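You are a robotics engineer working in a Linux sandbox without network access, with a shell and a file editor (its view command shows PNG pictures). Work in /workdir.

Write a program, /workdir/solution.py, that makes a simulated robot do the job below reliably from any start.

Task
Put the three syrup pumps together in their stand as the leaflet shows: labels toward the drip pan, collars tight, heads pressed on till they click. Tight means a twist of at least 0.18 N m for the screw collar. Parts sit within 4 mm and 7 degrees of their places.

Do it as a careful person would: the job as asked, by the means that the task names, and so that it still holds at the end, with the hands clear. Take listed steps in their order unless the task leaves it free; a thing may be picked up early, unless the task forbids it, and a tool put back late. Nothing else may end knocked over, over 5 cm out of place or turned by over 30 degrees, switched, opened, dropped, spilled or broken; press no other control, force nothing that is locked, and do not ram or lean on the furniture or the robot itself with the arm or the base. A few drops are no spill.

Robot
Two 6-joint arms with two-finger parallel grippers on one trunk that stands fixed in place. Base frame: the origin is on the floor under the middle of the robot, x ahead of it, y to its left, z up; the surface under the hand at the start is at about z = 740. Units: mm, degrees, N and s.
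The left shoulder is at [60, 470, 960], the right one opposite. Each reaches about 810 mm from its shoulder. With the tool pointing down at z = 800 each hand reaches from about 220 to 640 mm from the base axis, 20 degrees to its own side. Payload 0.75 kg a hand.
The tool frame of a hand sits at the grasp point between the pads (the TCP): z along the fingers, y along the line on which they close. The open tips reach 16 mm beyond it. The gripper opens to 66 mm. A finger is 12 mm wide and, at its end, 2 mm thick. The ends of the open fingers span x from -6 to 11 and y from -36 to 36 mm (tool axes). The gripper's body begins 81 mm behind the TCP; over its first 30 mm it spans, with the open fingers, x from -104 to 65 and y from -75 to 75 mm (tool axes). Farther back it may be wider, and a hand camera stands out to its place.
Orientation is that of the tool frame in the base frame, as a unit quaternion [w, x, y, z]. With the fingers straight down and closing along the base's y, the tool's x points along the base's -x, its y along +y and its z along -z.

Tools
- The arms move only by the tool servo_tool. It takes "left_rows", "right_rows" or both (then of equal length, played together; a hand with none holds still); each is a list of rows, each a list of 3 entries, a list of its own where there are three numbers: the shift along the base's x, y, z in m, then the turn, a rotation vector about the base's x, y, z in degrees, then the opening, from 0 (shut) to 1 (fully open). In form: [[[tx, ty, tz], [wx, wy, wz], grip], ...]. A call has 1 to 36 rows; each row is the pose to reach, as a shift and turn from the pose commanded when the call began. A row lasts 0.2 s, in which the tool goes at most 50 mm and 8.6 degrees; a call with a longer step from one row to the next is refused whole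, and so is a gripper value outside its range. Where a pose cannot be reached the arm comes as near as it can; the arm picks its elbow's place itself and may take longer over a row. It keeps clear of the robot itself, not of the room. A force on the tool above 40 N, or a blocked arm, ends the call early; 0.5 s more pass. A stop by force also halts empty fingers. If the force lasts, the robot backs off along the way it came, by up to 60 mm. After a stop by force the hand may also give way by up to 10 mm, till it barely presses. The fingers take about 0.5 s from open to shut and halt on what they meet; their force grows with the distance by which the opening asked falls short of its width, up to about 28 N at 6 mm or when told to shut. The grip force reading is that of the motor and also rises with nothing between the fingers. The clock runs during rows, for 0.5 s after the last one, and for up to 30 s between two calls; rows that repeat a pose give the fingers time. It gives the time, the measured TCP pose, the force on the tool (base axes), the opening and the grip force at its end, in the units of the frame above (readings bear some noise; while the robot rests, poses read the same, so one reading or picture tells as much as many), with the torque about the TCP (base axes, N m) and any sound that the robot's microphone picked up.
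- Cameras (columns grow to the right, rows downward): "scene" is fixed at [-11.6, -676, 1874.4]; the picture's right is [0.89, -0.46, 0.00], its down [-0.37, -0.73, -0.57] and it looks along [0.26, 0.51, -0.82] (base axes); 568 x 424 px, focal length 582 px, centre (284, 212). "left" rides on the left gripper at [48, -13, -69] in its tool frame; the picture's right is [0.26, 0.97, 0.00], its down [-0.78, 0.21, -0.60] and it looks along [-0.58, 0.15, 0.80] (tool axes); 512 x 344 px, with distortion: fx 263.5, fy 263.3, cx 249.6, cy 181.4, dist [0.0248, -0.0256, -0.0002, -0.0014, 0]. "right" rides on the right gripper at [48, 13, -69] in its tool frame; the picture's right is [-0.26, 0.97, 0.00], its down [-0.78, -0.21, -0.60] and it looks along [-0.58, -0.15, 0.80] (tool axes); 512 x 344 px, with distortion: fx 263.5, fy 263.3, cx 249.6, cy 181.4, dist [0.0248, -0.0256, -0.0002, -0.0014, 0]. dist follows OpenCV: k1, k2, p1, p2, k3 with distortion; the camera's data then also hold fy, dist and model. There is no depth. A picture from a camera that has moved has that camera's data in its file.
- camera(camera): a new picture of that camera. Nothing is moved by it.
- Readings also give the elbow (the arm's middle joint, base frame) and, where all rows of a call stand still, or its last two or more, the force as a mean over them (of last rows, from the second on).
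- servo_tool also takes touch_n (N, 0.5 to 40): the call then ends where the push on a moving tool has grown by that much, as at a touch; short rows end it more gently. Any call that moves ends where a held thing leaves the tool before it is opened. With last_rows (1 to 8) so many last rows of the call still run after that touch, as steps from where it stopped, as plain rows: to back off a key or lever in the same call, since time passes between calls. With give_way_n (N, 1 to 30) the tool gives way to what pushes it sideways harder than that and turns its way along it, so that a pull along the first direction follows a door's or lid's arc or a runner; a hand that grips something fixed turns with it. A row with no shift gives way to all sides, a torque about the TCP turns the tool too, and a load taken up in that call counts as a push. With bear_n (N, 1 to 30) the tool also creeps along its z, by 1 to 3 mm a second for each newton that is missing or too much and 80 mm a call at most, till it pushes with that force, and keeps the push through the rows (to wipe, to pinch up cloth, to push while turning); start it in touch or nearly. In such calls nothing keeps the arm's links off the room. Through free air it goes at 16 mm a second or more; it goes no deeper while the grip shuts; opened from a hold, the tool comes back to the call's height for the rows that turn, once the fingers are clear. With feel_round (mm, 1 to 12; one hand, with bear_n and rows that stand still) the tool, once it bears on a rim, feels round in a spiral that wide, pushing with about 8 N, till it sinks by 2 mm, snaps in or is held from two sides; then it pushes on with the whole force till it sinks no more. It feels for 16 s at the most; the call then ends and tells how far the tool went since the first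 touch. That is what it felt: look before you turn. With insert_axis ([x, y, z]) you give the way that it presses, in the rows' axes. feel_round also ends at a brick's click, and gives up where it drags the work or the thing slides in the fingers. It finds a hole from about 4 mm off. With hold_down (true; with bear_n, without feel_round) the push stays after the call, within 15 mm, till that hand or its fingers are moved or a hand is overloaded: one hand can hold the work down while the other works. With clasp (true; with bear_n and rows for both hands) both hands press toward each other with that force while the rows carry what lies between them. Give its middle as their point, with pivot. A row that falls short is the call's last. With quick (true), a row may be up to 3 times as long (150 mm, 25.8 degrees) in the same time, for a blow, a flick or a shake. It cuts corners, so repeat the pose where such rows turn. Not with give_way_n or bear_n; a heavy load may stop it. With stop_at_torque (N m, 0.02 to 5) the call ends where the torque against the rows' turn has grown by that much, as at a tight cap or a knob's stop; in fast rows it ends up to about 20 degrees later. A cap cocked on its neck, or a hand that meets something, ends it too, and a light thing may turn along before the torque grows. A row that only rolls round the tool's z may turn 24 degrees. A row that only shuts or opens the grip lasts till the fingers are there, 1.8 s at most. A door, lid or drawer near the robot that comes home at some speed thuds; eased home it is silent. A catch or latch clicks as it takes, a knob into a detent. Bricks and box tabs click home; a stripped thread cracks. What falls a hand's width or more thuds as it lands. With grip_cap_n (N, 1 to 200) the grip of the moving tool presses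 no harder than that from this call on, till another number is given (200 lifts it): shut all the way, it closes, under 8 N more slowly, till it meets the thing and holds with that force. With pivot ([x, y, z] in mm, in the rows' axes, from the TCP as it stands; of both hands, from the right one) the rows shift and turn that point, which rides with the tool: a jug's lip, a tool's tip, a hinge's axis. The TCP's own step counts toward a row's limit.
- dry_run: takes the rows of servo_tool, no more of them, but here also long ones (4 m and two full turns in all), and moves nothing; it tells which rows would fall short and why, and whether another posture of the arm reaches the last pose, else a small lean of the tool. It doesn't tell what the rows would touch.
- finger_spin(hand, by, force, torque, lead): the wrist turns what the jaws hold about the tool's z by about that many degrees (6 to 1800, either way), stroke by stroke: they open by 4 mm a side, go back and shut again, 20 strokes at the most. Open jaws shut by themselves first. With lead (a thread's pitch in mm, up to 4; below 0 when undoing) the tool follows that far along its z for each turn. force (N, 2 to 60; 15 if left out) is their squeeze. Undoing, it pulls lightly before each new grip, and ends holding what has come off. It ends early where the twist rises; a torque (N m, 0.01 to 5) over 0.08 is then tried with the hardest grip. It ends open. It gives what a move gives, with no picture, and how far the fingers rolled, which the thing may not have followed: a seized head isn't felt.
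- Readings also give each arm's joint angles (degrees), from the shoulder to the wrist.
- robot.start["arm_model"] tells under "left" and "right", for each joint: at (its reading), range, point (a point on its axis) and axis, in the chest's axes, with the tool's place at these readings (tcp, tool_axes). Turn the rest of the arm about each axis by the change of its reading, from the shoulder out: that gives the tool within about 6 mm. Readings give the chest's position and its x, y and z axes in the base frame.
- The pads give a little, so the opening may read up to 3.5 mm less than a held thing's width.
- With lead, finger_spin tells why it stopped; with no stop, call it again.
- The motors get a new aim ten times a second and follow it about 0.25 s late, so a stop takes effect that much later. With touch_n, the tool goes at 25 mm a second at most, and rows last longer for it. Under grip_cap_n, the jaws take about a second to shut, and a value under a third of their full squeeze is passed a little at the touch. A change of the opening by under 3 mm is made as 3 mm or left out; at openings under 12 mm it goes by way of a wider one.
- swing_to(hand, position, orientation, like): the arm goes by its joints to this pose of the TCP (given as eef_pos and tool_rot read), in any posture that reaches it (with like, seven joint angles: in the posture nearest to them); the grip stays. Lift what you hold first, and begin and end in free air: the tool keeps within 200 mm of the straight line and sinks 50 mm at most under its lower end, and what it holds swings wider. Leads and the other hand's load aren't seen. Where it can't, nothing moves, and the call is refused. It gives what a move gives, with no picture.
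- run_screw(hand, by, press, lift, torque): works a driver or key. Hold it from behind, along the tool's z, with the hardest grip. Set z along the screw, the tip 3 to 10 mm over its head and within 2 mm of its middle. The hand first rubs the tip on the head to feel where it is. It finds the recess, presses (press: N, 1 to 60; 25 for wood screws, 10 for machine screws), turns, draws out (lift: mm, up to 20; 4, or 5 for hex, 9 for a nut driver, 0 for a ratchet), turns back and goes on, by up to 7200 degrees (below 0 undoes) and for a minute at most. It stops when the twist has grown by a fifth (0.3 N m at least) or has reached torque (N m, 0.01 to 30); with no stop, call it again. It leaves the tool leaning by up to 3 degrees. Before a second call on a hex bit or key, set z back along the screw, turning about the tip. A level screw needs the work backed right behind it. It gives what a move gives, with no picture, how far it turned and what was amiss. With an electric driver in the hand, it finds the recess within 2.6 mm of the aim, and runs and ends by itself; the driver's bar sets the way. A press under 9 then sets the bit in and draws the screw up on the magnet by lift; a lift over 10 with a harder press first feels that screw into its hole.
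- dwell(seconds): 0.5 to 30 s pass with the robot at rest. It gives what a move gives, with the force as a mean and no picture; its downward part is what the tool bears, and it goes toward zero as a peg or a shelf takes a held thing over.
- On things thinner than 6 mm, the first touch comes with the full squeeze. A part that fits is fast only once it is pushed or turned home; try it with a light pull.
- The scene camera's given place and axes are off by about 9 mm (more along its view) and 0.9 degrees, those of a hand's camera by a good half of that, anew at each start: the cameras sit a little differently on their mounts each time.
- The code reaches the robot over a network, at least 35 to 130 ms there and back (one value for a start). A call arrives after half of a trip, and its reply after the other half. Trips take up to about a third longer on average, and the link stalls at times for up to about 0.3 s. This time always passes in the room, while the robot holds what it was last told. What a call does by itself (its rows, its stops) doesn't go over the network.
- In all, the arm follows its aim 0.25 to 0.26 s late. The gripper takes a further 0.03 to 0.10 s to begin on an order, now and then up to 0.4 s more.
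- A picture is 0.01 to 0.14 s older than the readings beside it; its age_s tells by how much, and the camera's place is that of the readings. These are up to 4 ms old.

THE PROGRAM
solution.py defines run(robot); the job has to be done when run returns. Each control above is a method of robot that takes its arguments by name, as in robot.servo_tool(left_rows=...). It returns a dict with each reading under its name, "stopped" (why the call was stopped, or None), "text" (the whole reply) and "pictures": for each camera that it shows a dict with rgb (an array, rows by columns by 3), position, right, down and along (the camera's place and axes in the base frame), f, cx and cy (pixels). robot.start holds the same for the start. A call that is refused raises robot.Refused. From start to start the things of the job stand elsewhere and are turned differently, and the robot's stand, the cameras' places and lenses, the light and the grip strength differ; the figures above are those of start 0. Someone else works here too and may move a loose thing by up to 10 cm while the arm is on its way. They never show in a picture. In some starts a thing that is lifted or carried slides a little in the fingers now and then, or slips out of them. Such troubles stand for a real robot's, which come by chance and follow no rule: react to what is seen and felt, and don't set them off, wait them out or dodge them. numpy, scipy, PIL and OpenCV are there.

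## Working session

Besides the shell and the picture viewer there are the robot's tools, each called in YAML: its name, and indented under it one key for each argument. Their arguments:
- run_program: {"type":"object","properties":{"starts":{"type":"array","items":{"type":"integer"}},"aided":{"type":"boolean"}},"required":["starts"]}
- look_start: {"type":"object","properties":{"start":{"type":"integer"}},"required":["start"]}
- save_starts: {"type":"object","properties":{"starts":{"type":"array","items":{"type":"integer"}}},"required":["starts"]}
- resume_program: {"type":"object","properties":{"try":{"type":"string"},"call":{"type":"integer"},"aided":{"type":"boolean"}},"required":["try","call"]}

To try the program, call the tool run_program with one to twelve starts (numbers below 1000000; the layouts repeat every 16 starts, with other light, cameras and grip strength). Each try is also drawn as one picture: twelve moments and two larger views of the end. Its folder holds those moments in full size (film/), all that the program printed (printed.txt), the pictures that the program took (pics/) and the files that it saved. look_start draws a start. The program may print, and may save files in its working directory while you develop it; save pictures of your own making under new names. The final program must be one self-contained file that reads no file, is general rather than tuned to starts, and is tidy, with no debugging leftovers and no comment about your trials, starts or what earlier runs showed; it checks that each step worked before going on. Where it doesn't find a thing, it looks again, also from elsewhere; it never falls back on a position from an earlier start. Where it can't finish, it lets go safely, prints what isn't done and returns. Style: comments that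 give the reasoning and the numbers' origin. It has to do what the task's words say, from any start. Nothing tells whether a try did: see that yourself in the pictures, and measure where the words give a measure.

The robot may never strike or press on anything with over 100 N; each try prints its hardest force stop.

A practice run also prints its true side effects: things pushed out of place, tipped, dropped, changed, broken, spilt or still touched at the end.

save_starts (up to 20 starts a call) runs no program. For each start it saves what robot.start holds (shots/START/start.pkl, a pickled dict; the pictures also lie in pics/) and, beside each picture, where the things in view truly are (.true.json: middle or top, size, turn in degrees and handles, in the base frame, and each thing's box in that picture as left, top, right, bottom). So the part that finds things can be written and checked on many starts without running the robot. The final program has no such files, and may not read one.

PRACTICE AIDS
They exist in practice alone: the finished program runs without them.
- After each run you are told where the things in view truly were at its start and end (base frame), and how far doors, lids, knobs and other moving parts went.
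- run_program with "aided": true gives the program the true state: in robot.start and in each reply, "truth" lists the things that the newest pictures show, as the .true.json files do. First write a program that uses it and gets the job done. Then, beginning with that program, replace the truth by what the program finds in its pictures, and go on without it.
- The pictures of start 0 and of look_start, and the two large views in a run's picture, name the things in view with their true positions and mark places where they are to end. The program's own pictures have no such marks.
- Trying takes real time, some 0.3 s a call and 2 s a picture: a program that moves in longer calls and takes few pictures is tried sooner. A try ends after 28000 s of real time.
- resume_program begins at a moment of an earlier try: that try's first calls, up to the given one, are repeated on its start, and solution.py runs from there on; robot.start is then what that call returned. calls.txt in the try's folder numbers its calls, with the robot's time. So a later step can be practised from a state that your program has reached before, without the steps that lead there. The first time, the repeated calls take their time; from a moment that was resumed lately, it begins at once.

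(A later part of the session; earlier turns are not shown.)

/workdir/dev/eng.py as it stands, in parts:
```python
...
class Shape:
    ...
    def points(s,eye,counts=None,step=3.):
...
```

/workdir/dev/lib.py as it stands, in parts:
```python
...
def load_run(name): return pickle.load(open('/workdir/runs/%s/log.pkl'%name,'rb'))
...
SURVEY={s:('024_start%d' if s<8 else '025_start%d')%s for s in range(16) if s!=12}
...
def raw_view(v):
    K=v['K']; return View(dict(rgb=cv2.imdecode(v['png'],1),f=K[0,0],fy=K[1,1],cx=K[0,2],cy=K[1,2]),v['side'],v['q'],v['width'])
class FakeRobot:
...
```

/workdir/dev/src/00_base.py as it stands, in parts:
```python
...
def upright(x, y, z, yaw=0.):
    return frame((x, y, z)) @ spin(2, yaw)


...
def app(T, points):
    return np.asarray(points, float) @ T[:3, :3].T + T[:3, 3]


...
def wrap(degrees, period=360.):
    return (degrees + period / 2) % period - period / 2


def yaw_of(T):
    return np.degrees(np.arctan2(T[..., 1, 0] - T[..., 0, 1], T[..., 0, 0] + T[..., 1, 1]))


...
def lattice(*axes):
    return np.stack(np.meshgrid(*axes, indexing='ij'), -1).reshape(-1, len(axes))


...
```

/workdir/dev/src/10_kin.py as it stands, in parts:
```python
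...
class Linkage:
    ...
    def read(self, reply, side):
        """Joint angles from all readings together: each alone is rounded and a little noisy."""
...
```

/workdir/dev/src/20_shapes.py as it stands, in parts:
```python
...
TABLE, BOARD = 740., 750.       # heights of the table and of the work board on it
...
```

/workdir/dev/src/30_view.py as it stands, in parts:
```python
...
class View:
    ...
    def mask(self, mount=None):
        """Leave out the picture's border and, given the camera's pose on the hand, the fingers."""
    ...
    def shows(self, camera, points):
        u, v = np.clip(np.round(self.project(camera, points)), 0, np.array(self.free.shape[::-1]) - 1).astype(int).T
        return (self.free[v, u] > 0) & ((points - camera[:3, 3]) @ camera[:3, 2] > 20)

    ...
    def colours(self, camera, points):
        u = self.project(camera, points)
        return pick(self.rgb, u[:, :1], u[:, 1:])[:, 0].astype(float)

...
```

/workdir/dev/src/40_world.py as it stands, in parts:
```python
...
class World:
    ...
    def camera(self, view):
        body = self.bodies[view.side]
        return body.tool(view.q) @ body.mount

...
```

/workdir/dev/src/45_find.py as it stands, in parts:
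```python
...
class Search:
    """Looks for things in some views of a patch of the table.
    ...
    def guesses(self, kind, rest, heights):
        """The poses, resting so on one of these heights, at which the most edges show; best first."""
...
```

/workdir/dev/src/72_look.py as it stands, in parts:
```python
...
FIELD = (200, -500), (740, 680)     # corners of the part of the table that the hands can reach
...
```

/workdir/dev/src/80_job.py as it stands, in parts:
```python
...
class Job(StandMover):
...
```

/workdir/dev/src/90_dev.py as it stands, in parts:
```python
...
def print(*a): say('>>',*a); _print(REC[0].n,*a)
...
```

```bash
cd /workdir/dev; tail -n +9 /tmp/bash_jobs.1000/3b6e3d107e64/stdout; cat > u14.py <<'E'
exec(open('/workdir/dev/lib.py').read())
def world_for(s):
    log=load_run(SURVEY[s]); start,P,E,T,truth=pickle.load(open('/tmp/surv%d.pkl'%s,'rb')); H=Job(FakeRobot(start)); w=H.world; w.P=P
    for b,e in zip(w.bodies.values(),E): b.errors=e
    for t,(p,l,f) in zip(w.things,T): t.pose,t.lost,t.firm=p,l,f
    views=[raw_view(v) for v in log['views'][:20]]
    for v in views: v.mask(w.bodies[v.side].mount)
    b=next(x for x in truth if 'board' in x['name']); points=app(upright(*b['centre'][:2],750,wrap(b['yaw']+90,180)),lattice(np.linspace(-130,130,8),np.linspace(-380,380,20),[0]))
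    for side in w.bodies:
        shots=[(v,w.camera(v)) for v in views if v.side==side]
        w.wood[side]=np.median(np.vstack([v.colours(c,points[v.shows(c,points)]) for v,c in shots if v.shows(c,points).any()]),0)
    return H,views,truth
if __name__=='__main__':
  for s in SURVEY:
    H,views,truth=world_for(s); b=next(x for x in truth if 'board' in x['name']); st=next(x for x in truth if 'stand' in x['name'])
    g=Search(H.world,views,*FIELD).guesses('board',np.eye(4),[BOARD])
    print(s,b['centre'],b['yaw'],st['centre'][:2],[(p[:2,3]-b['centre'][:2]).astype(int).tolist()+[round(float(wrap(yaw_of(p),180)),1)] for p in g[:4]],flush=True)
E
time python u14.py
```

```text
15 89s stan(4 1 0|0/0) boar~(4 -35 -0|0/0) rack(4 1 -0|0/0) pan~(4 1 2|1/0) grat(4 1 -0|0/0) hone(4 1 1|0/0) must(3 1 1|0/0) mola(4 2 -0|0/0) coll(4 1 0|0/0) head(4 1 -0|0/0) coll~(4 1 -17|2/0) head~(4 1 1|0/0) coll~(3 9 -8|3/0) head(4 1 0|0/0) inspected ['pan:4']
0 89s stan(-1 6 0|0/0) boar~(-2 5 -0|0/0) rack(2 6 1|0/0) pan(-4 5 -1|0/0) grat~(-4 8 -4|1/0) hone(-4 5 0|0/0) must(-4 6 1|0/0) mola(-6 6 0|0/0) coll(3 6 -0|0/0) head(1 6 -0|0/0) coll~(4 6 -3|2/0) head~(-0 6 -0|3/0) coll(2 5 -0|1/0) head(0 5 1|0/0) inspected ['grate:9']
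1 96s stan(-1 3 0|0/0) boar~(-1 3 -0|0/0) rack(1 3 0|0/0) pan~(-3 2 1|1/0) grat(-2 4 -1|0/0) hone(-3 3 1|0/0) must(-2 3 1|0/0) mola(-3 3 1|0/0) coll(-0 2 -0|0/0) head(-0 3 -0|0/0) coll(0 2 -0|0/0) head~(-1 4 -1|2/0) coll~(0 3 -16|1/0) head(-0 3 -0|0/0) inspected ['pan:3']
2 90s stan(10 -4 0|0/0) boar~(10 -4 -0|0/0) rack(7 -7 0|0/0) pan(14 -4 -1|0/0) grat(14 -6 -1|0/0) hone(13 -3 1|0/0) must(12 -3 1|0/0) mola(15 -1 0|0/0) coll(5 -3 -1|1/0) head(7 -7 0|0/0) coll~(9 -21 -33|19/0) head(7 -5 1|0/0) coll(4 3 -0|0/0) head~(7 -5 2|1/0) inspected []
3 90s stan(-1 1 0|0/0) boar~(-2 2 -0|0/0) rack(-2 2 0|0/0) pan~(-2 0 2|1/0) grat(-1 2 -0|0/0) hone(-2 2 1|0/0) must(-2 2 1|0/0) mola(-2 2 0|0/0) coll(-1 1 -0|0/0) head(-2 1 -1|0/0) coll~(3 -9 -2|8/0) head~(-2 3 -2|1/0) coll(-2 2 -0|0/0) head~(-1 2 -3|3/0) inspected ['pan:2', 'head:3']
second round
4 96s stan(-2 1 0|0/0) boar~(-2 1 -0|0/0) rack LOST pan~(-2 1 -1|1/0) grat(-2 2 -0|0/0) hone(-2 1 0|0/0) must(-2 0 1|0/0) mola(-3 1 0|0/0) pump LOST coll(-1 0 -0|0/0) head(-2 -0 0|0/0) pump LOST coll~(1 -1 -6|1/0) head~(-1 -0 -1|1/0) pump LOST coll~(1 -1 -5|2/0) head~(4 -5 -7|3/0) inspected ['pan:2', 'head:9']
5 92s stan(5 8 0|0/0) boar~(5 7 -0|0/0) rack(10 8 1|0/0) pan(2 7 -0|0/0) grat(1 9 -0|0/0) hone(1 5 1|0/0) must(2 6 1|0/0) mola(0 5 0|0/0) coll(10 7 -0|0/0) head(8 6 -0|0/0) coll(4 20 -0|0/0) head~(8 7 1|3/0) coll(8 6 -0|1/0) head~(8 6 -1|2/0) inspected []
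6 85s stan(-0 2 0|0/0) boar~(0 3 -0|0/0) rack(2 3 0|0/0) pan(-2 3 -0|0/0) grat(-2 4 -0|0/0) hone(-3 3 1|0/0) must(-2 3 0|0/0) mola(-2 5 1|0/0) coll(2 3 -0|0/0) head(1 2 -0|0/0) coll(0 3 -0|0/0) head~(0 2 -1|0/0) coll(2 3 -0|0/0) head(1 4 -0|0/0) inspected []
7 88s stan(1 -0 0|0/0) boar~(0 0 -0|0/0) rack(1 -1 -0|0/0) pan(-1 -0 -0|0/0) grat(-0 -1 -1|0/0) hone(-1 -1 1|0/0) must(-1 -1 1|0/0) mola(-0 -1 0|0/0) coll(2 -1 -0|1/0) head(1 -1 -0|0/0) coll~(-0 0 -6|5/0) head~(1 -1 -0|2/0) coll(1 -1 -0|0/0) head(2 -2 -0|0/0) inspected []
0 [429.0, 69.0, 745.0] -90.0 [418.0, 73.0] [[-1, 5, 1.1], [-1, -27, 1.1], [-1, -57, 1.1], [1, -111, 1.1]]
1 [430.0, 20.0, 745.0] -90.0 [462.0, 74.0] [[0, 4, 0.0], [0, -18, 0.5], [0, -32, 0.5], [0, -74, 0.5]]
2 [480.0, 120.0, 745.0] -90.0 [452.0, 103.0] [[10, -4, -0.8], [-30, -4, -0.8], [-10, -4, -0.3], [10, -48, -0.8]]
3 [424.0, 14.0, 745.0] -90.0 [455.0, 26.0] [[-2, 2, -0.3], [-2, -38, 0.0], [-2, -20, 0.0], [-2, -70, -0.3]]
4 [523.0, 70.0, 745.0] -90.0 [486.0, 82.0] [[-1, 2, 0.0], [-1, -30, 0.0], [-1, -20, -0.3], [-1, -76, 0.0]]
5 [480.0, 20.0, 745.0] -90.0 [512.0, 21.0] [[6, 6, 0.5], [6, 36, 0.5], [6, -28, 0.5], [6, 44, 0.5]]
6 [430.0, 70.0, 745.0] -90.0 [380.0, 70.0] [[0, 2, 0.5], [0, -38, 0.5], [0, 54, 0.5], [0, 26, 0.5]]
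7 [436.0, 18.0, 745.0] -89.0 [433.0, -8.0] [[0, 0, 0.5], [0, -36, 0.5], [0, -90, 0.5], [-2, 214, 0.5]]
8 [430.0, 20.0, 745.0] -90.0 [413.0, 15.0] [[0, 0, -0.3], [0, 256, 0.0], [0, -34, 0.0], [-2, -72, 0.0]]
9 [480.0, 20.0, 745.0] -90.0 [518.0, -31.0] [[-4, 0, -0.3], [-4, -20, -0.3], [-22, -2, -0.3], [-4, -40, 0.0]]
10 [480.0, 70.0, 745.0] -90.0 [513.0, 74.0] [[2, 6, 0.5], [2, -34, 0.5], [2, -16, 0.5], [2, -48, 0.5]]
11 [524.0, 64.0, 745.0] -91.0 [495.0, 58.0] [[-4, 0, -0.8], [-4, -68, -0.8], [-4, -24, -0.8], [-4, -40, -0.8]]
13 [480.0, 170.0, 745.0] -90.0 [475.0, 235.0] [[2, 0, 0.0], [2, -68, 0.0], [2, -76, 0.0], [2, -36, 0.0]]
14 [484.0, 33.0, 745.0] -91.0 [454.0, 100.0] [[2, 1, -1.4], [2, -13, -1.4], [2, -39, -1.4], [8, 241, -1.4]]
15 [417.0, 79.0, 745.0] -90.0 [384.0, 34.0] [[3, 1, 0.0], [3, -53, 0.0], [3, -39, 0.0], [-21, 1, 0.0]]
real	1m16.340s
user	1m18.150s
sys	0m0.280s
```

```bash
cd /workdir/dev; cat build.sh; wc -l src/*.py; cat src/00_base.py src/10_kin.py src/20_shapes.py
```

```text
#!/bin/bash
cd /workdir; cat dev/src/[0-9]*.py "$@" > solution.py; python -c "compile(open('solution.py').read(),'s','exec')"
   104 src/00_base.py
    63 src/10_kin.py
   274 src/20_shapes.py
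   198 src/30_view.py
   312 src/40_world.py
   150 src/45_find.py
   152 src/50_arm.py
    84 src/60_plan.py
    64 src/70_move.py
   184 src/72_look.py
   236 src/74_handle.py
   105 src/76_stand.py
   292 src/80_job.py
   124 src/90_dev.py
  2342 total
import itertools

import cv2
import numpy as np
from scipy.linalg import block_diag
from scipy.spatial.transform import Rotation

# --------------------------------------------------------------------------------------
# Poses: 4 x 4 matrices in mm; turns are rotation vectors in degrees
# --------------------------------------------------------------------------------------
UP = np.array([0., 0., 1.])


def rot(turn):
    return cv2.Rodrigues(np.radians(np.asarray(turn, float)))[0]


def turn_of(R):
    return np.degrees(Rotation.from_matrix(R[..., :3, :3]).as_rotvec())


def spin(axis, degrees):
    """Poses that turn about a coordinate axis (0, 1, 2), one for each angle."""
    a = np.radians(np.asarray(degrees, float))
    T = np.zeros(a.shape + (4, 4)) + np.eye(4)
    i, j = (axis + 1) % 3, (axis + 2) % 3
    T[..., i, i] = T[..., j, j] = np.cos(a)
    T[..., j, i], T[..., i, j] = np.sin(a), -np.sin(a)
    return T


def frame(place=(0, 0, 0), R=None):
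    T = np.eye(4)
    T[:3, 3] = place
    if R is not None:
        T[:3, :3] = R
    return T


def upright(x, y, z, yaw=0.):
    return frame((x, y, z)) @ spin(2, yaw)


def inv(T):
    return np.linalg.inv(T)


def app(T, points):
    return np.asarray(points, float) @ T[:3, :3].T + T[:3, 3]


def shifted(T, by):
    T = T.copy()
    T[..., :3, 3] += by
    return T


def raised(T, by):
    return shifted(T, UP * by)


def nudge(T, d):
    """The pose shifted by d[:3] and turned by d[3:] about its own origin (base axes)."""
    return frame(T[:3, 3] + d[:3], rot(d[3:]) @ T[:3, :3])


def gap(A, B):
    """What nudges B onto A."""
    return np.r_[A[:3, 3] - B[:3, 3], turn_of(A[:3, :3] @ B[:3, :3].T)]


def norm(v):
    return np.linalg.norm(v, axis=-1)


def unit(v):
    return v / np.maximum(norm(v), 1e-9)[..., None]


def wrap(degrees, period=360.):
    return (degrees + period / 2) % period - period / 2


def yaw_of(T):
    return np.degrees(np.arctan2(T[..., 1, 0] - T[..., 0, 1], T[..., 0, 0] + T[..., 1, 1]))


def tilt_of(T):
    return np.degrees(np.arccos(np.clip(T[..., 2, 2], -1, 1)))


def lattice(*axes):
    return np.stack(np.meshgrid(*axes, indexing='ij'), -1).reshape(-1, len(axes))


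def carry(offset):
    """How a small shift and turn about one point shows at a point that lies `offset` from it."""
    M = np.eye(6)
    M[:3, 3:] = np.radians(np.cross(np.eye(3), offset).T)
    return M


class Trouble(Exception):
    """A step did not work out; the caller looks again and tries anew, or gives up."""


# --------------------------------------------------------------------------------------
# Arm geometry
# --------------------------------------------------------------------------------------
class Linkage:
    """Waist, shoulder, elbow and a wrist whose three axes meet, as robot.start describes them.

    The left arm mirrors the right one; its signs are flipped so that one set of formulas serves.
    """
    JOINTS = [0, 1, 3, 4, 5, 6]     # the third of the seven readings is no joint

    def __init__(self, start, side):
        model = start['arm_model'][side]
        points = np.array(model['point'])[self.JOINTS]
        way = np.sign(model['axis'][0][2])
        self.signs = np.array([way, 1, 1, way, 1, way])
        self.range = np.sort(np.array(model['range'])[self.JOINTS] * self.signs[:, None], axis=1)
        self.shoulder = points[1] + start['chest position']
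        upper = points[2] - points[1]
        self.lengths = norm(np.array([upper, points[4] - points[2], model['tcp'] - points[4]]))
        heading = spin(2, way * model['at'][0])[:3, 0]
        self.crook = np.degrees(np.arctan2(upper @ heading, upper[2])) - model['at'][1]

    def forward(self, q):
        """Tool pose, and a point on each joint's axis with that axis."""
        waist = frame(self.shoulder) @ spin(2, q[0])
        elbow = waist @ spin(1, q[1] + self.crook) @ frame(UP * self.lengths[0]) @ spin(1, q[2] - self.crook)
        wrist = elbow @ frame(UP * self.lengths[1]) @ spin(2, q[3])
        tool = wrist @ spin(1, q[4]) @ spin(2, q[5]) @ frame(UP * self.lengths[2])
        links = np.array([waist, waist, elbow, wrist, wrist, tool])
        return tool, links[:, :3, 3], links[np.arange(6), :3, [2, 1, 1, 2, 1, 2]]

    def jacobian(self, q, at=None):
        """Shift (mm) and turn (degrees) of the hand at a point, per degree of each joint."""
        tool, points, axes = self.forward(q)
        at = tool[:3, 3] if at is None else at
        return np.vstack([np.radians(np.cross(axes, at - points)).T, axes.T])

    def inverse(self, T):
        """Joint angles with the elbow up and the wrist bent down; a straight elbow if too far."""
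        a, b, c = self.lengths
        w = T[..., :3, 3] - c * T[..., :3, 2] - self.shoulder
        q0 = np.degrees(np.arctan2(w[..., 1], w[..., 0]))
        bend = np.arccos(np.clip(((w * w).sum(-1) - a * a - b * b) / (2 * a * b), -1, 1))
        lean = np.arctan2(norm(w[..., :2]), w[..., 2]) - np.arctan2(b * np.sin(bend), a + b * np.cos(bend))
        q1, q2 = np.degrees(lean) - self.crook, np.degrees(bend) + self.crook
        W = spin(1, -q1 - q2) @ spin(2, -q0) @ T
        q3 = np.degrees(np.arctan2(W[..., 1, 2], W[..., 0, 2]))
        q5 = np.degrees(np.arctan2(W[..., 2, 1], -W[..., 2, 0]))
        return np.stack([q0, q1, q2, q3, tilt_of(W), q5], -1)

    def read(self, reply, side):
        """Joint angles from all readings together: each alone is rounded and a little noisy."""
        q = np.array(reply[side + '_joint angles'])[self.JOINTS] * self.signs
        tool, points, axes = self.forward(q)
        w, x, y, z = reply[side + '_tool_rot']
        read = frame(reply[side + '_eef_pos'], Rotation.from_quat([x, y, z, w]).as_matrix())
        elbow = self.jacobian(q, points[2])[:3] * [1, 1, 0, 0, 0, 0]
        noise = np.repeat([.04, .04, .2, .06, .2], 3)
        A = np.vstack([np.eye(6), self.jacobian(q), elbow]) / noise[:, None]
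        b = np.r_[np.zeros(6), gap(read, tool), reply[side + '_elbow'] - points[2]] / noise
        return q + np.linalg.lstsq(A, b, rcond=None)[0]


# --------------------------------------------------------------------------------------
# The parts: sizes in mm from close-up pictures, z from the foot, the front toward -y
# --------------------------------------------------------------------------------------
class Shape:
    """The edges that show in a picture, and the solids that hide things or stand in the way."""

    def __init__(self, step, crisp=1., round=False):
        """`step` is the spacing of the edge points, `crisp` the share of them that a picture usually shows."""
        self.step, self.crisp, self.round = step, crisp, round
        self.rows, self.boxes, self.cylinders = [], [], []

    def edge(self, points, along, radius=0., out=(0, 0, 0), side=0, faced=False):
        """A rounded edge is given by its core line, its radius and the way that it faces."""
        ones = np.ones((len(points), 1))
        self.rows.append(np.c_[points, along * ones, out * ones, ones * [radius, side, faced, len(self.rows)]])

    def line(self, a, b, *rounding):
        a, b = np.array(a, float), np.array(b, float)
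        n = max(2, int(norm(b - a) / self.step))
        self.edge(a + np.outer((np.arange(n) + .5) / n, b - a), unit(b - a), *rounding)

    def rod(self, a, b, radius):
        for side in (-1, 1):
            self.line(a, b, radius, (0, 0, 0), side)

    def ring(self, r, z, rounded=0., up=1):
        n = max(6, int(2 * r / self.step))
        for third in range(3):
            R = spin(2, (np.arange(n) / n + third) * 120)[:, :3, :3]
            self.edge(R @ [r - rounded, 0, z - up * rounded], R[:, :, 1], rounded, R @ unit(np.array([1., 0, up])))

    def rectangle(self, a, b, z, x=0, y=0, cut=0, rounded=0., out=1, up=1, faced=False):
        """A wall's top or foot. A faced one shows only while the wall does, as like meets like."""
        a, b, z = a - out * rounded, b - out * rounded, z - up * rounded
        for g in (-1, 1):
            for p, q, way in (((cut - a, g * b), (a - cut, g * b), (0, g)), ((g * a, cut - b), (g * a, b - cut), (g, 0))):
                facing = unit(np.r_[np.multiply(way, out), 0 if faced else up])
                self.line(np.r_[p, z] + (x, y, 0), np.r_[q, z] + (x, y, 0), rounded, facing, 0, faced)

    def solid(self, a, b, z0, z1, x=0, y=0):
        self.boxes.append([[x - a, y - b, z0], [x + a, y + b, z1]])

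    def posts(self, a, b, z0, z1, x=0, y=0):
        for g, h in ((-1, -1), (-1, 1), (1, -1), (1, 1)):
            self.line((x + g * a, y + h * b, z0), (x + g * a, y + h * b, z1))

    def block(self, a, b, z0, z1, x=0, y=0):
        self.solid(a, b, z0, z1, x, y)
        self.posts(a, b, z0, z1, x, y)
        self.rectangle(a, b, z0, x, y)
        self.rectangle(a, b, z1, x, y)

    def walls(self, a, b, thick, z0, z1, x=0, y=0):
        for g in (-1, 1):
            self.solid(thick / 2, b + thick, z0, z1, x + g * (a + thick / 2), y)
            self.solid(a + thick, thick / 2, z0, z1, x, y + g * (b + thick / 2))

    def column(self, r, z0, z1):
        self.cylinders.append((r, z0, z1))
        self.rod((0, 0, z0 + 1), (0, 0, z1 - 1), r)

    def done(self):
        self.rows = np.vstack(self.rows)
        self.boxes = np.array(self.boxes, float).reshape(-1, 2, 3)
        skin = [lattice(*(np.linspace(a, b, int((b - a) / 20) + 2) for a, b in box.T)) for box in self.boxes]
        for r, z0, z1 in self.cylinders:
            rim = spin(2, np.arange(8) * 45)[:, :3, 0] * r
            skin += [rim + UP * z for z in np.linspace(z0, z1, int((z1 - z0) / 20) + 2)]
        self.skin = np.vstack(skin)     # points on the outside
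        self.low, self.high = self.skin.min(0), self.skin.max(0)
        self.middle, self.reach = (self.low + self.high) / 2, norm(self.high - self.low) / 2
        return self

    def outline(self, eye):
        """Points on the edges that face the eye, their directions and the edge each belongs to."""
        core, along, out = self.rows[:, :3], self.rows[:, 3:6], self.rows[:, 6:9]
        radius, side, faced, group = self.rows[:, 9:].T
        sight = eye - core
        sight -= along * (sight * along).sum(1)[:, None]
        lean = (radius / np.maximum(norm(sight), radius + .1))[:, None]
        across = np.cross(along, unit(sight))
        across *= np.where(side, side, np.sign((across * out).sum(1)))[:, None]
        normal = lean * unit(sight) + np.sqrt(1 - lean ** 2) * across
        # A rounded edge is crisp where it is the silhouette, or nearly so, as a glossy face then mirrors
        # the background; face on, only a tight one shows.
        rim = (side != 0) | ((normal * out).sum(1) > np.where(radius < 2, .7, .35))
        points = core + radius[:, None] * np.where(rim[:, None], normal, out)
        keep = (rim | (radius < 2)) & ((unit(sight) * out).sum(1) > 1.25 * faced - 1.01) & ~self.hides(eye, points)
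        return points[keep], along[keep], group[keep].astype(int)

    def hides(self, eye, points, grown=-.3):
        """Which points lie behind the solids, as the eye sees them."""
        length = norm(points - eye)
        ray = (points - eye) / length[:, None]
        ray[np.abs(ray) < 1e-9] = 1e-9
        a, b = (self.boxes[:, 0, None] - grown - eye) / ray, (self.boxes[:, 1, None] + grown - eye) / ray
        spans = list(zip(np.minimum(a, b).max(2), np.maximum(a, b).min(2)))
        for r, z0, z1 in self.cylinders:
            A, B = (ray[:, :2] ** 2).sum(1), ray[:, :2] @ eye[:2]
            half = np.sqrt(np.maximum(B * B - A * (eye[:2] @ eye[:2] - (r + grown) ** 2), 0))
            a, b = (z0 - grown - eye[2]) / ray[:, 2], (z1 + grown - eye[2]) / ray[:, 2]
            spans.append((np.maximum((-B - half) / A, np.minimum(a, b)), np.minimum((half - B) / A, np.maximum(a, b))))
        return np.any([(near < far) & (near < length - 1.2) & (far > 0) for near, far in spans], axis=0)

    def distance(self, points):
        """From each point to the nearest solid; negative inside."""
        flat = norm(points[..., :2])
        overs = [np.maximum(low - points, points - high) for low, high in self.boxes]
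        overs += [np.stack([flat - r, np.maximum(z0 - points[..., 2], points[..., 2] - z1)], -1)
                  for r, z0, z1 in self.cylinders]
        return np.min([norm(np.maximum(o, 0)) + np.minimum(o.max(-1), 0) for o in overs], axis=0)


TABLE, BOARD = 740., 750.       # heights of the table and of the work board on it
FLOOR, RIM = 8., 34.            # the stand's plate, and the top of its pockets
POCKETS = [(-78, 30), (0, 30), (78, 30)]
PAN_PLACE, PAN_FLOOR = (0, -36), 4.
NECK, FLANGE = 90., 76.         # a pump hangs in the neck by the underside of its flange
# Above the bottle's foot: a collar that rests on the thread, one that is tight, a head that has clicked on.
COLLAR_LOOSE, COLLAR_TIGHT, HEAD_ON = 83., 77., 112.


def stand_shape():
    s = Shape(5., .93)
    s.solid(119.5, 69.5, .5, FLOOR - .5)
    s.rectangle(120, 70, FLOOR, cut=2, rounded=1.5)
    s.rectangle(120, 70, 0, cut=2, rounded=1.5, up=-1)
    for x, y in POCKETS:
        s.walls(25.9, 25.9, 5.8, FLOOR, 33.6, x, y)
        s.rectangle(25.7, 25.7, 33.7, x, y)
        s.rectangle(31.8, 31.8, 33.7, x, y)
        s.posts(31.6, 31.6, FLOOR, RIM, x, y)
    s.walls(96, 24.9, 4.6, FLOOR, 13, *PAN_PLACE)
    for z in (8.4, 13.1):
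        s.rectangle(95.9, 24.8, z, *PAN_PLACE, out=-1, faced=True)
        s.rectangle(100.7, 29.6, z, *PAN_PLACE, faced=True)
    return s.done()


def bottle_shape():
    s = Shape(2.5, .85)
    r, half, shoulder = 4., 25., 70.
    a = half - r
    s.solid(half - 1, half - 1, 1, shoulder - 1)
    for R in spin(2, [0, 90, 180, 270])[:, :3, :3]:
        s.line(R @ [a, a, r], R @ [a, a, shoulder - r], r, R @ [.707, .707, 0])
        s.line(R @ [a, -a, r], R @ [a, a, r], r, R @ [.707, 0, -.707])
        s.line(R @ [a, -a, shoulder - r], R @ [a, a, shoulder - r], r, R @ [.707, 0, .707])
    s.cylinders.append((13, shoulder, NECK))
    s.rod((0, 0, 74), (0, 0, 88), 13.9)     # over the thread
    s.ring(13.1, NECK)
    s.ring(8.2, NECK)
    return s.done()


def pan_shape():
    s = Shape(4., .88)
    s.solid(95, 24, 0, 3.5)
    s.walls(93.2, 22.2, 1.6, 0, 19.3)
    for g in (-1, 1):       # its rim is a bead
        s.rod((-90, g * 23, 19.6), (90, g * 23, 19.6), 1.25)
        s.rod((g * 94, -19, 19.6), (g * 94, 19, 19.6), 1.25)
    s.rectangle(95, 24, 0, cut=4, rounded=1.5, up=-1)
    s.rectangle(93, 22, 4.5, cut=4, out=-1, faced=True)
    return s.done()


def grate_shape():
    s = Shape(3., .88)
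    s.solid(90, 19.7, 0, 11.5)
    s.posts(90, 19.7, 0, 11.5)
    s.rectangle(90, 19.7, 11.5)
    for y in (-19.7, 19.7):
        s.line((-90, y, .7), (90, y, .7))
    s.solid(13.6, 5.1, 11.5, 27.8)
    s.posts(13.7, 5.2, 12, 27)
    s.rectangle(14, 5.5, 28.2, rounded=1.6)
    return s.done()


def pump_shape():
    s = Shape(1.5, .65, round=True)
    s.column(3.1, 0, 58)
    s.column(7.2, 63, FLANGE)
    s.ring(7.3, 63)
    s.cylinders.append((12.8, FLANGE, 78))
    s.ring(12.9, 78.1)
    s.column(6.9, 78, 92)
    s.ring(5.5, 94.3)
    s.column(3.5, 94, 108)
    s.ring(3.5, 108, .4)
    return s.done()


def rack_shape():
    s = Shape(4., .75)
    s.block(85, 22, 76, 84)
    s.block(85, 30, 0, 3.5)
    for x in (-81, 81):
        s.solid(4, 22, 4, 76, x)
        s.posts(4, 22, 4, 76, x)
    return s.done()


def collar_shape():
    s = Shape(1.5, .8, round=True)
    s.column(17.9, 0, 18)
    s.ring(18, 0)
    s.ring(17.8, 18)
    s.ring(7.3, 18.4)
    s.ring(14.3, -.4)
    return s.done()


def head_shape():
    s = Shape(1.5, .97)
    s.cylinders += [(12.2, 0, 19.5), (10.5, 19.5, 21.8)]
    s.rod((0, 0, 1), (0, 0, 19), 12.2)
    s.ring(12.2, 0)
    s.ring(12.2, 22, 2.8)
    s.rod((0, -14, 17.1), (0, -44, 17.4), 2.7)
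    s.rod((0, -46.5, 15.8), (0, -50, 11.3), 2.6)
    s.solid(2, 20, 15, 19, 0, -32)
    return s.done()


def board_shape():
    s = Shape(10., .8)
    s.solid(150, 400, -10, 0)
    s.rectangle(150, 400, 0)
    return s.done()


SHAPES = {'stand': stand_shape(), 'bottle': bottle_shape(), 'pan': pan_shape(), 'grate': grate_shape(),
          'pump': pump_shape(), 'rack': rack_shape(), 'collar': collar_shape(), 'head': head_shape(),
          'board': board_shape()}

# The leaflet leans on an easel just behind the board. It is only kept clear of, with room to spare.
EASEL = Shape(100.)
EASEL.block(5, 260, 0, 300)
EASEL.done()
EASEL_PLACE = frame((185, 0, -10)) @ spin(1, 25)

# The fingers in the tool frame: a wedge that thickens from its tip up.
TIP = 14.66
PAD = np.array([3., 0., 8.])    # the middle of the pads' lower ends
SECTIONS = np.array([   # height over the tip; x from, to; y from, to (outward from the pad)
    [0, -1.8, 7.97, .05, 2.47],
    [20, -8.8, 12.1, 1.9, 10.9],
    [42, -16.6, 16.6, 4., 20.2],
    [64, -24.3, 24., 6., 26.],
    [80, -30., 28., 7.5, 36.]])


def finger_edges(width):
    """The three crisp edges of each finger, which tie the camera to the fingertips."""
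    s = Shape(1.5)
    (_, back, front, inner, outer), (h, back2, front2, inner2, outer2) = SECTIONS[[0, 2]]
    for g in (-1, 1):
        def at(x, y, height):
            return x, g * (width / 2 + y), TIP - height
        s.line(at(back + 1, inner, 0), at(front - 1, inner, 0))
        s.line(at(front, outer, 0), at(front2, outer2, h))
        s.line(at(back, inner, 0), at(back2, inner2, h))
    s.solid(1, 1, -200, -199)
    return s.done()


def finger_sections(width):
    """Corners of the fingers' cross-sections: finger, section, corner, xyz."""
    return np.array([[[(x, g * (width / 2 + y), TIP - h) for x in (x0, x1) for y in (y0, y1)]
                      for h, x0, x1, y0, y1 in SECTIONS] for g in (-1, 1)])
```

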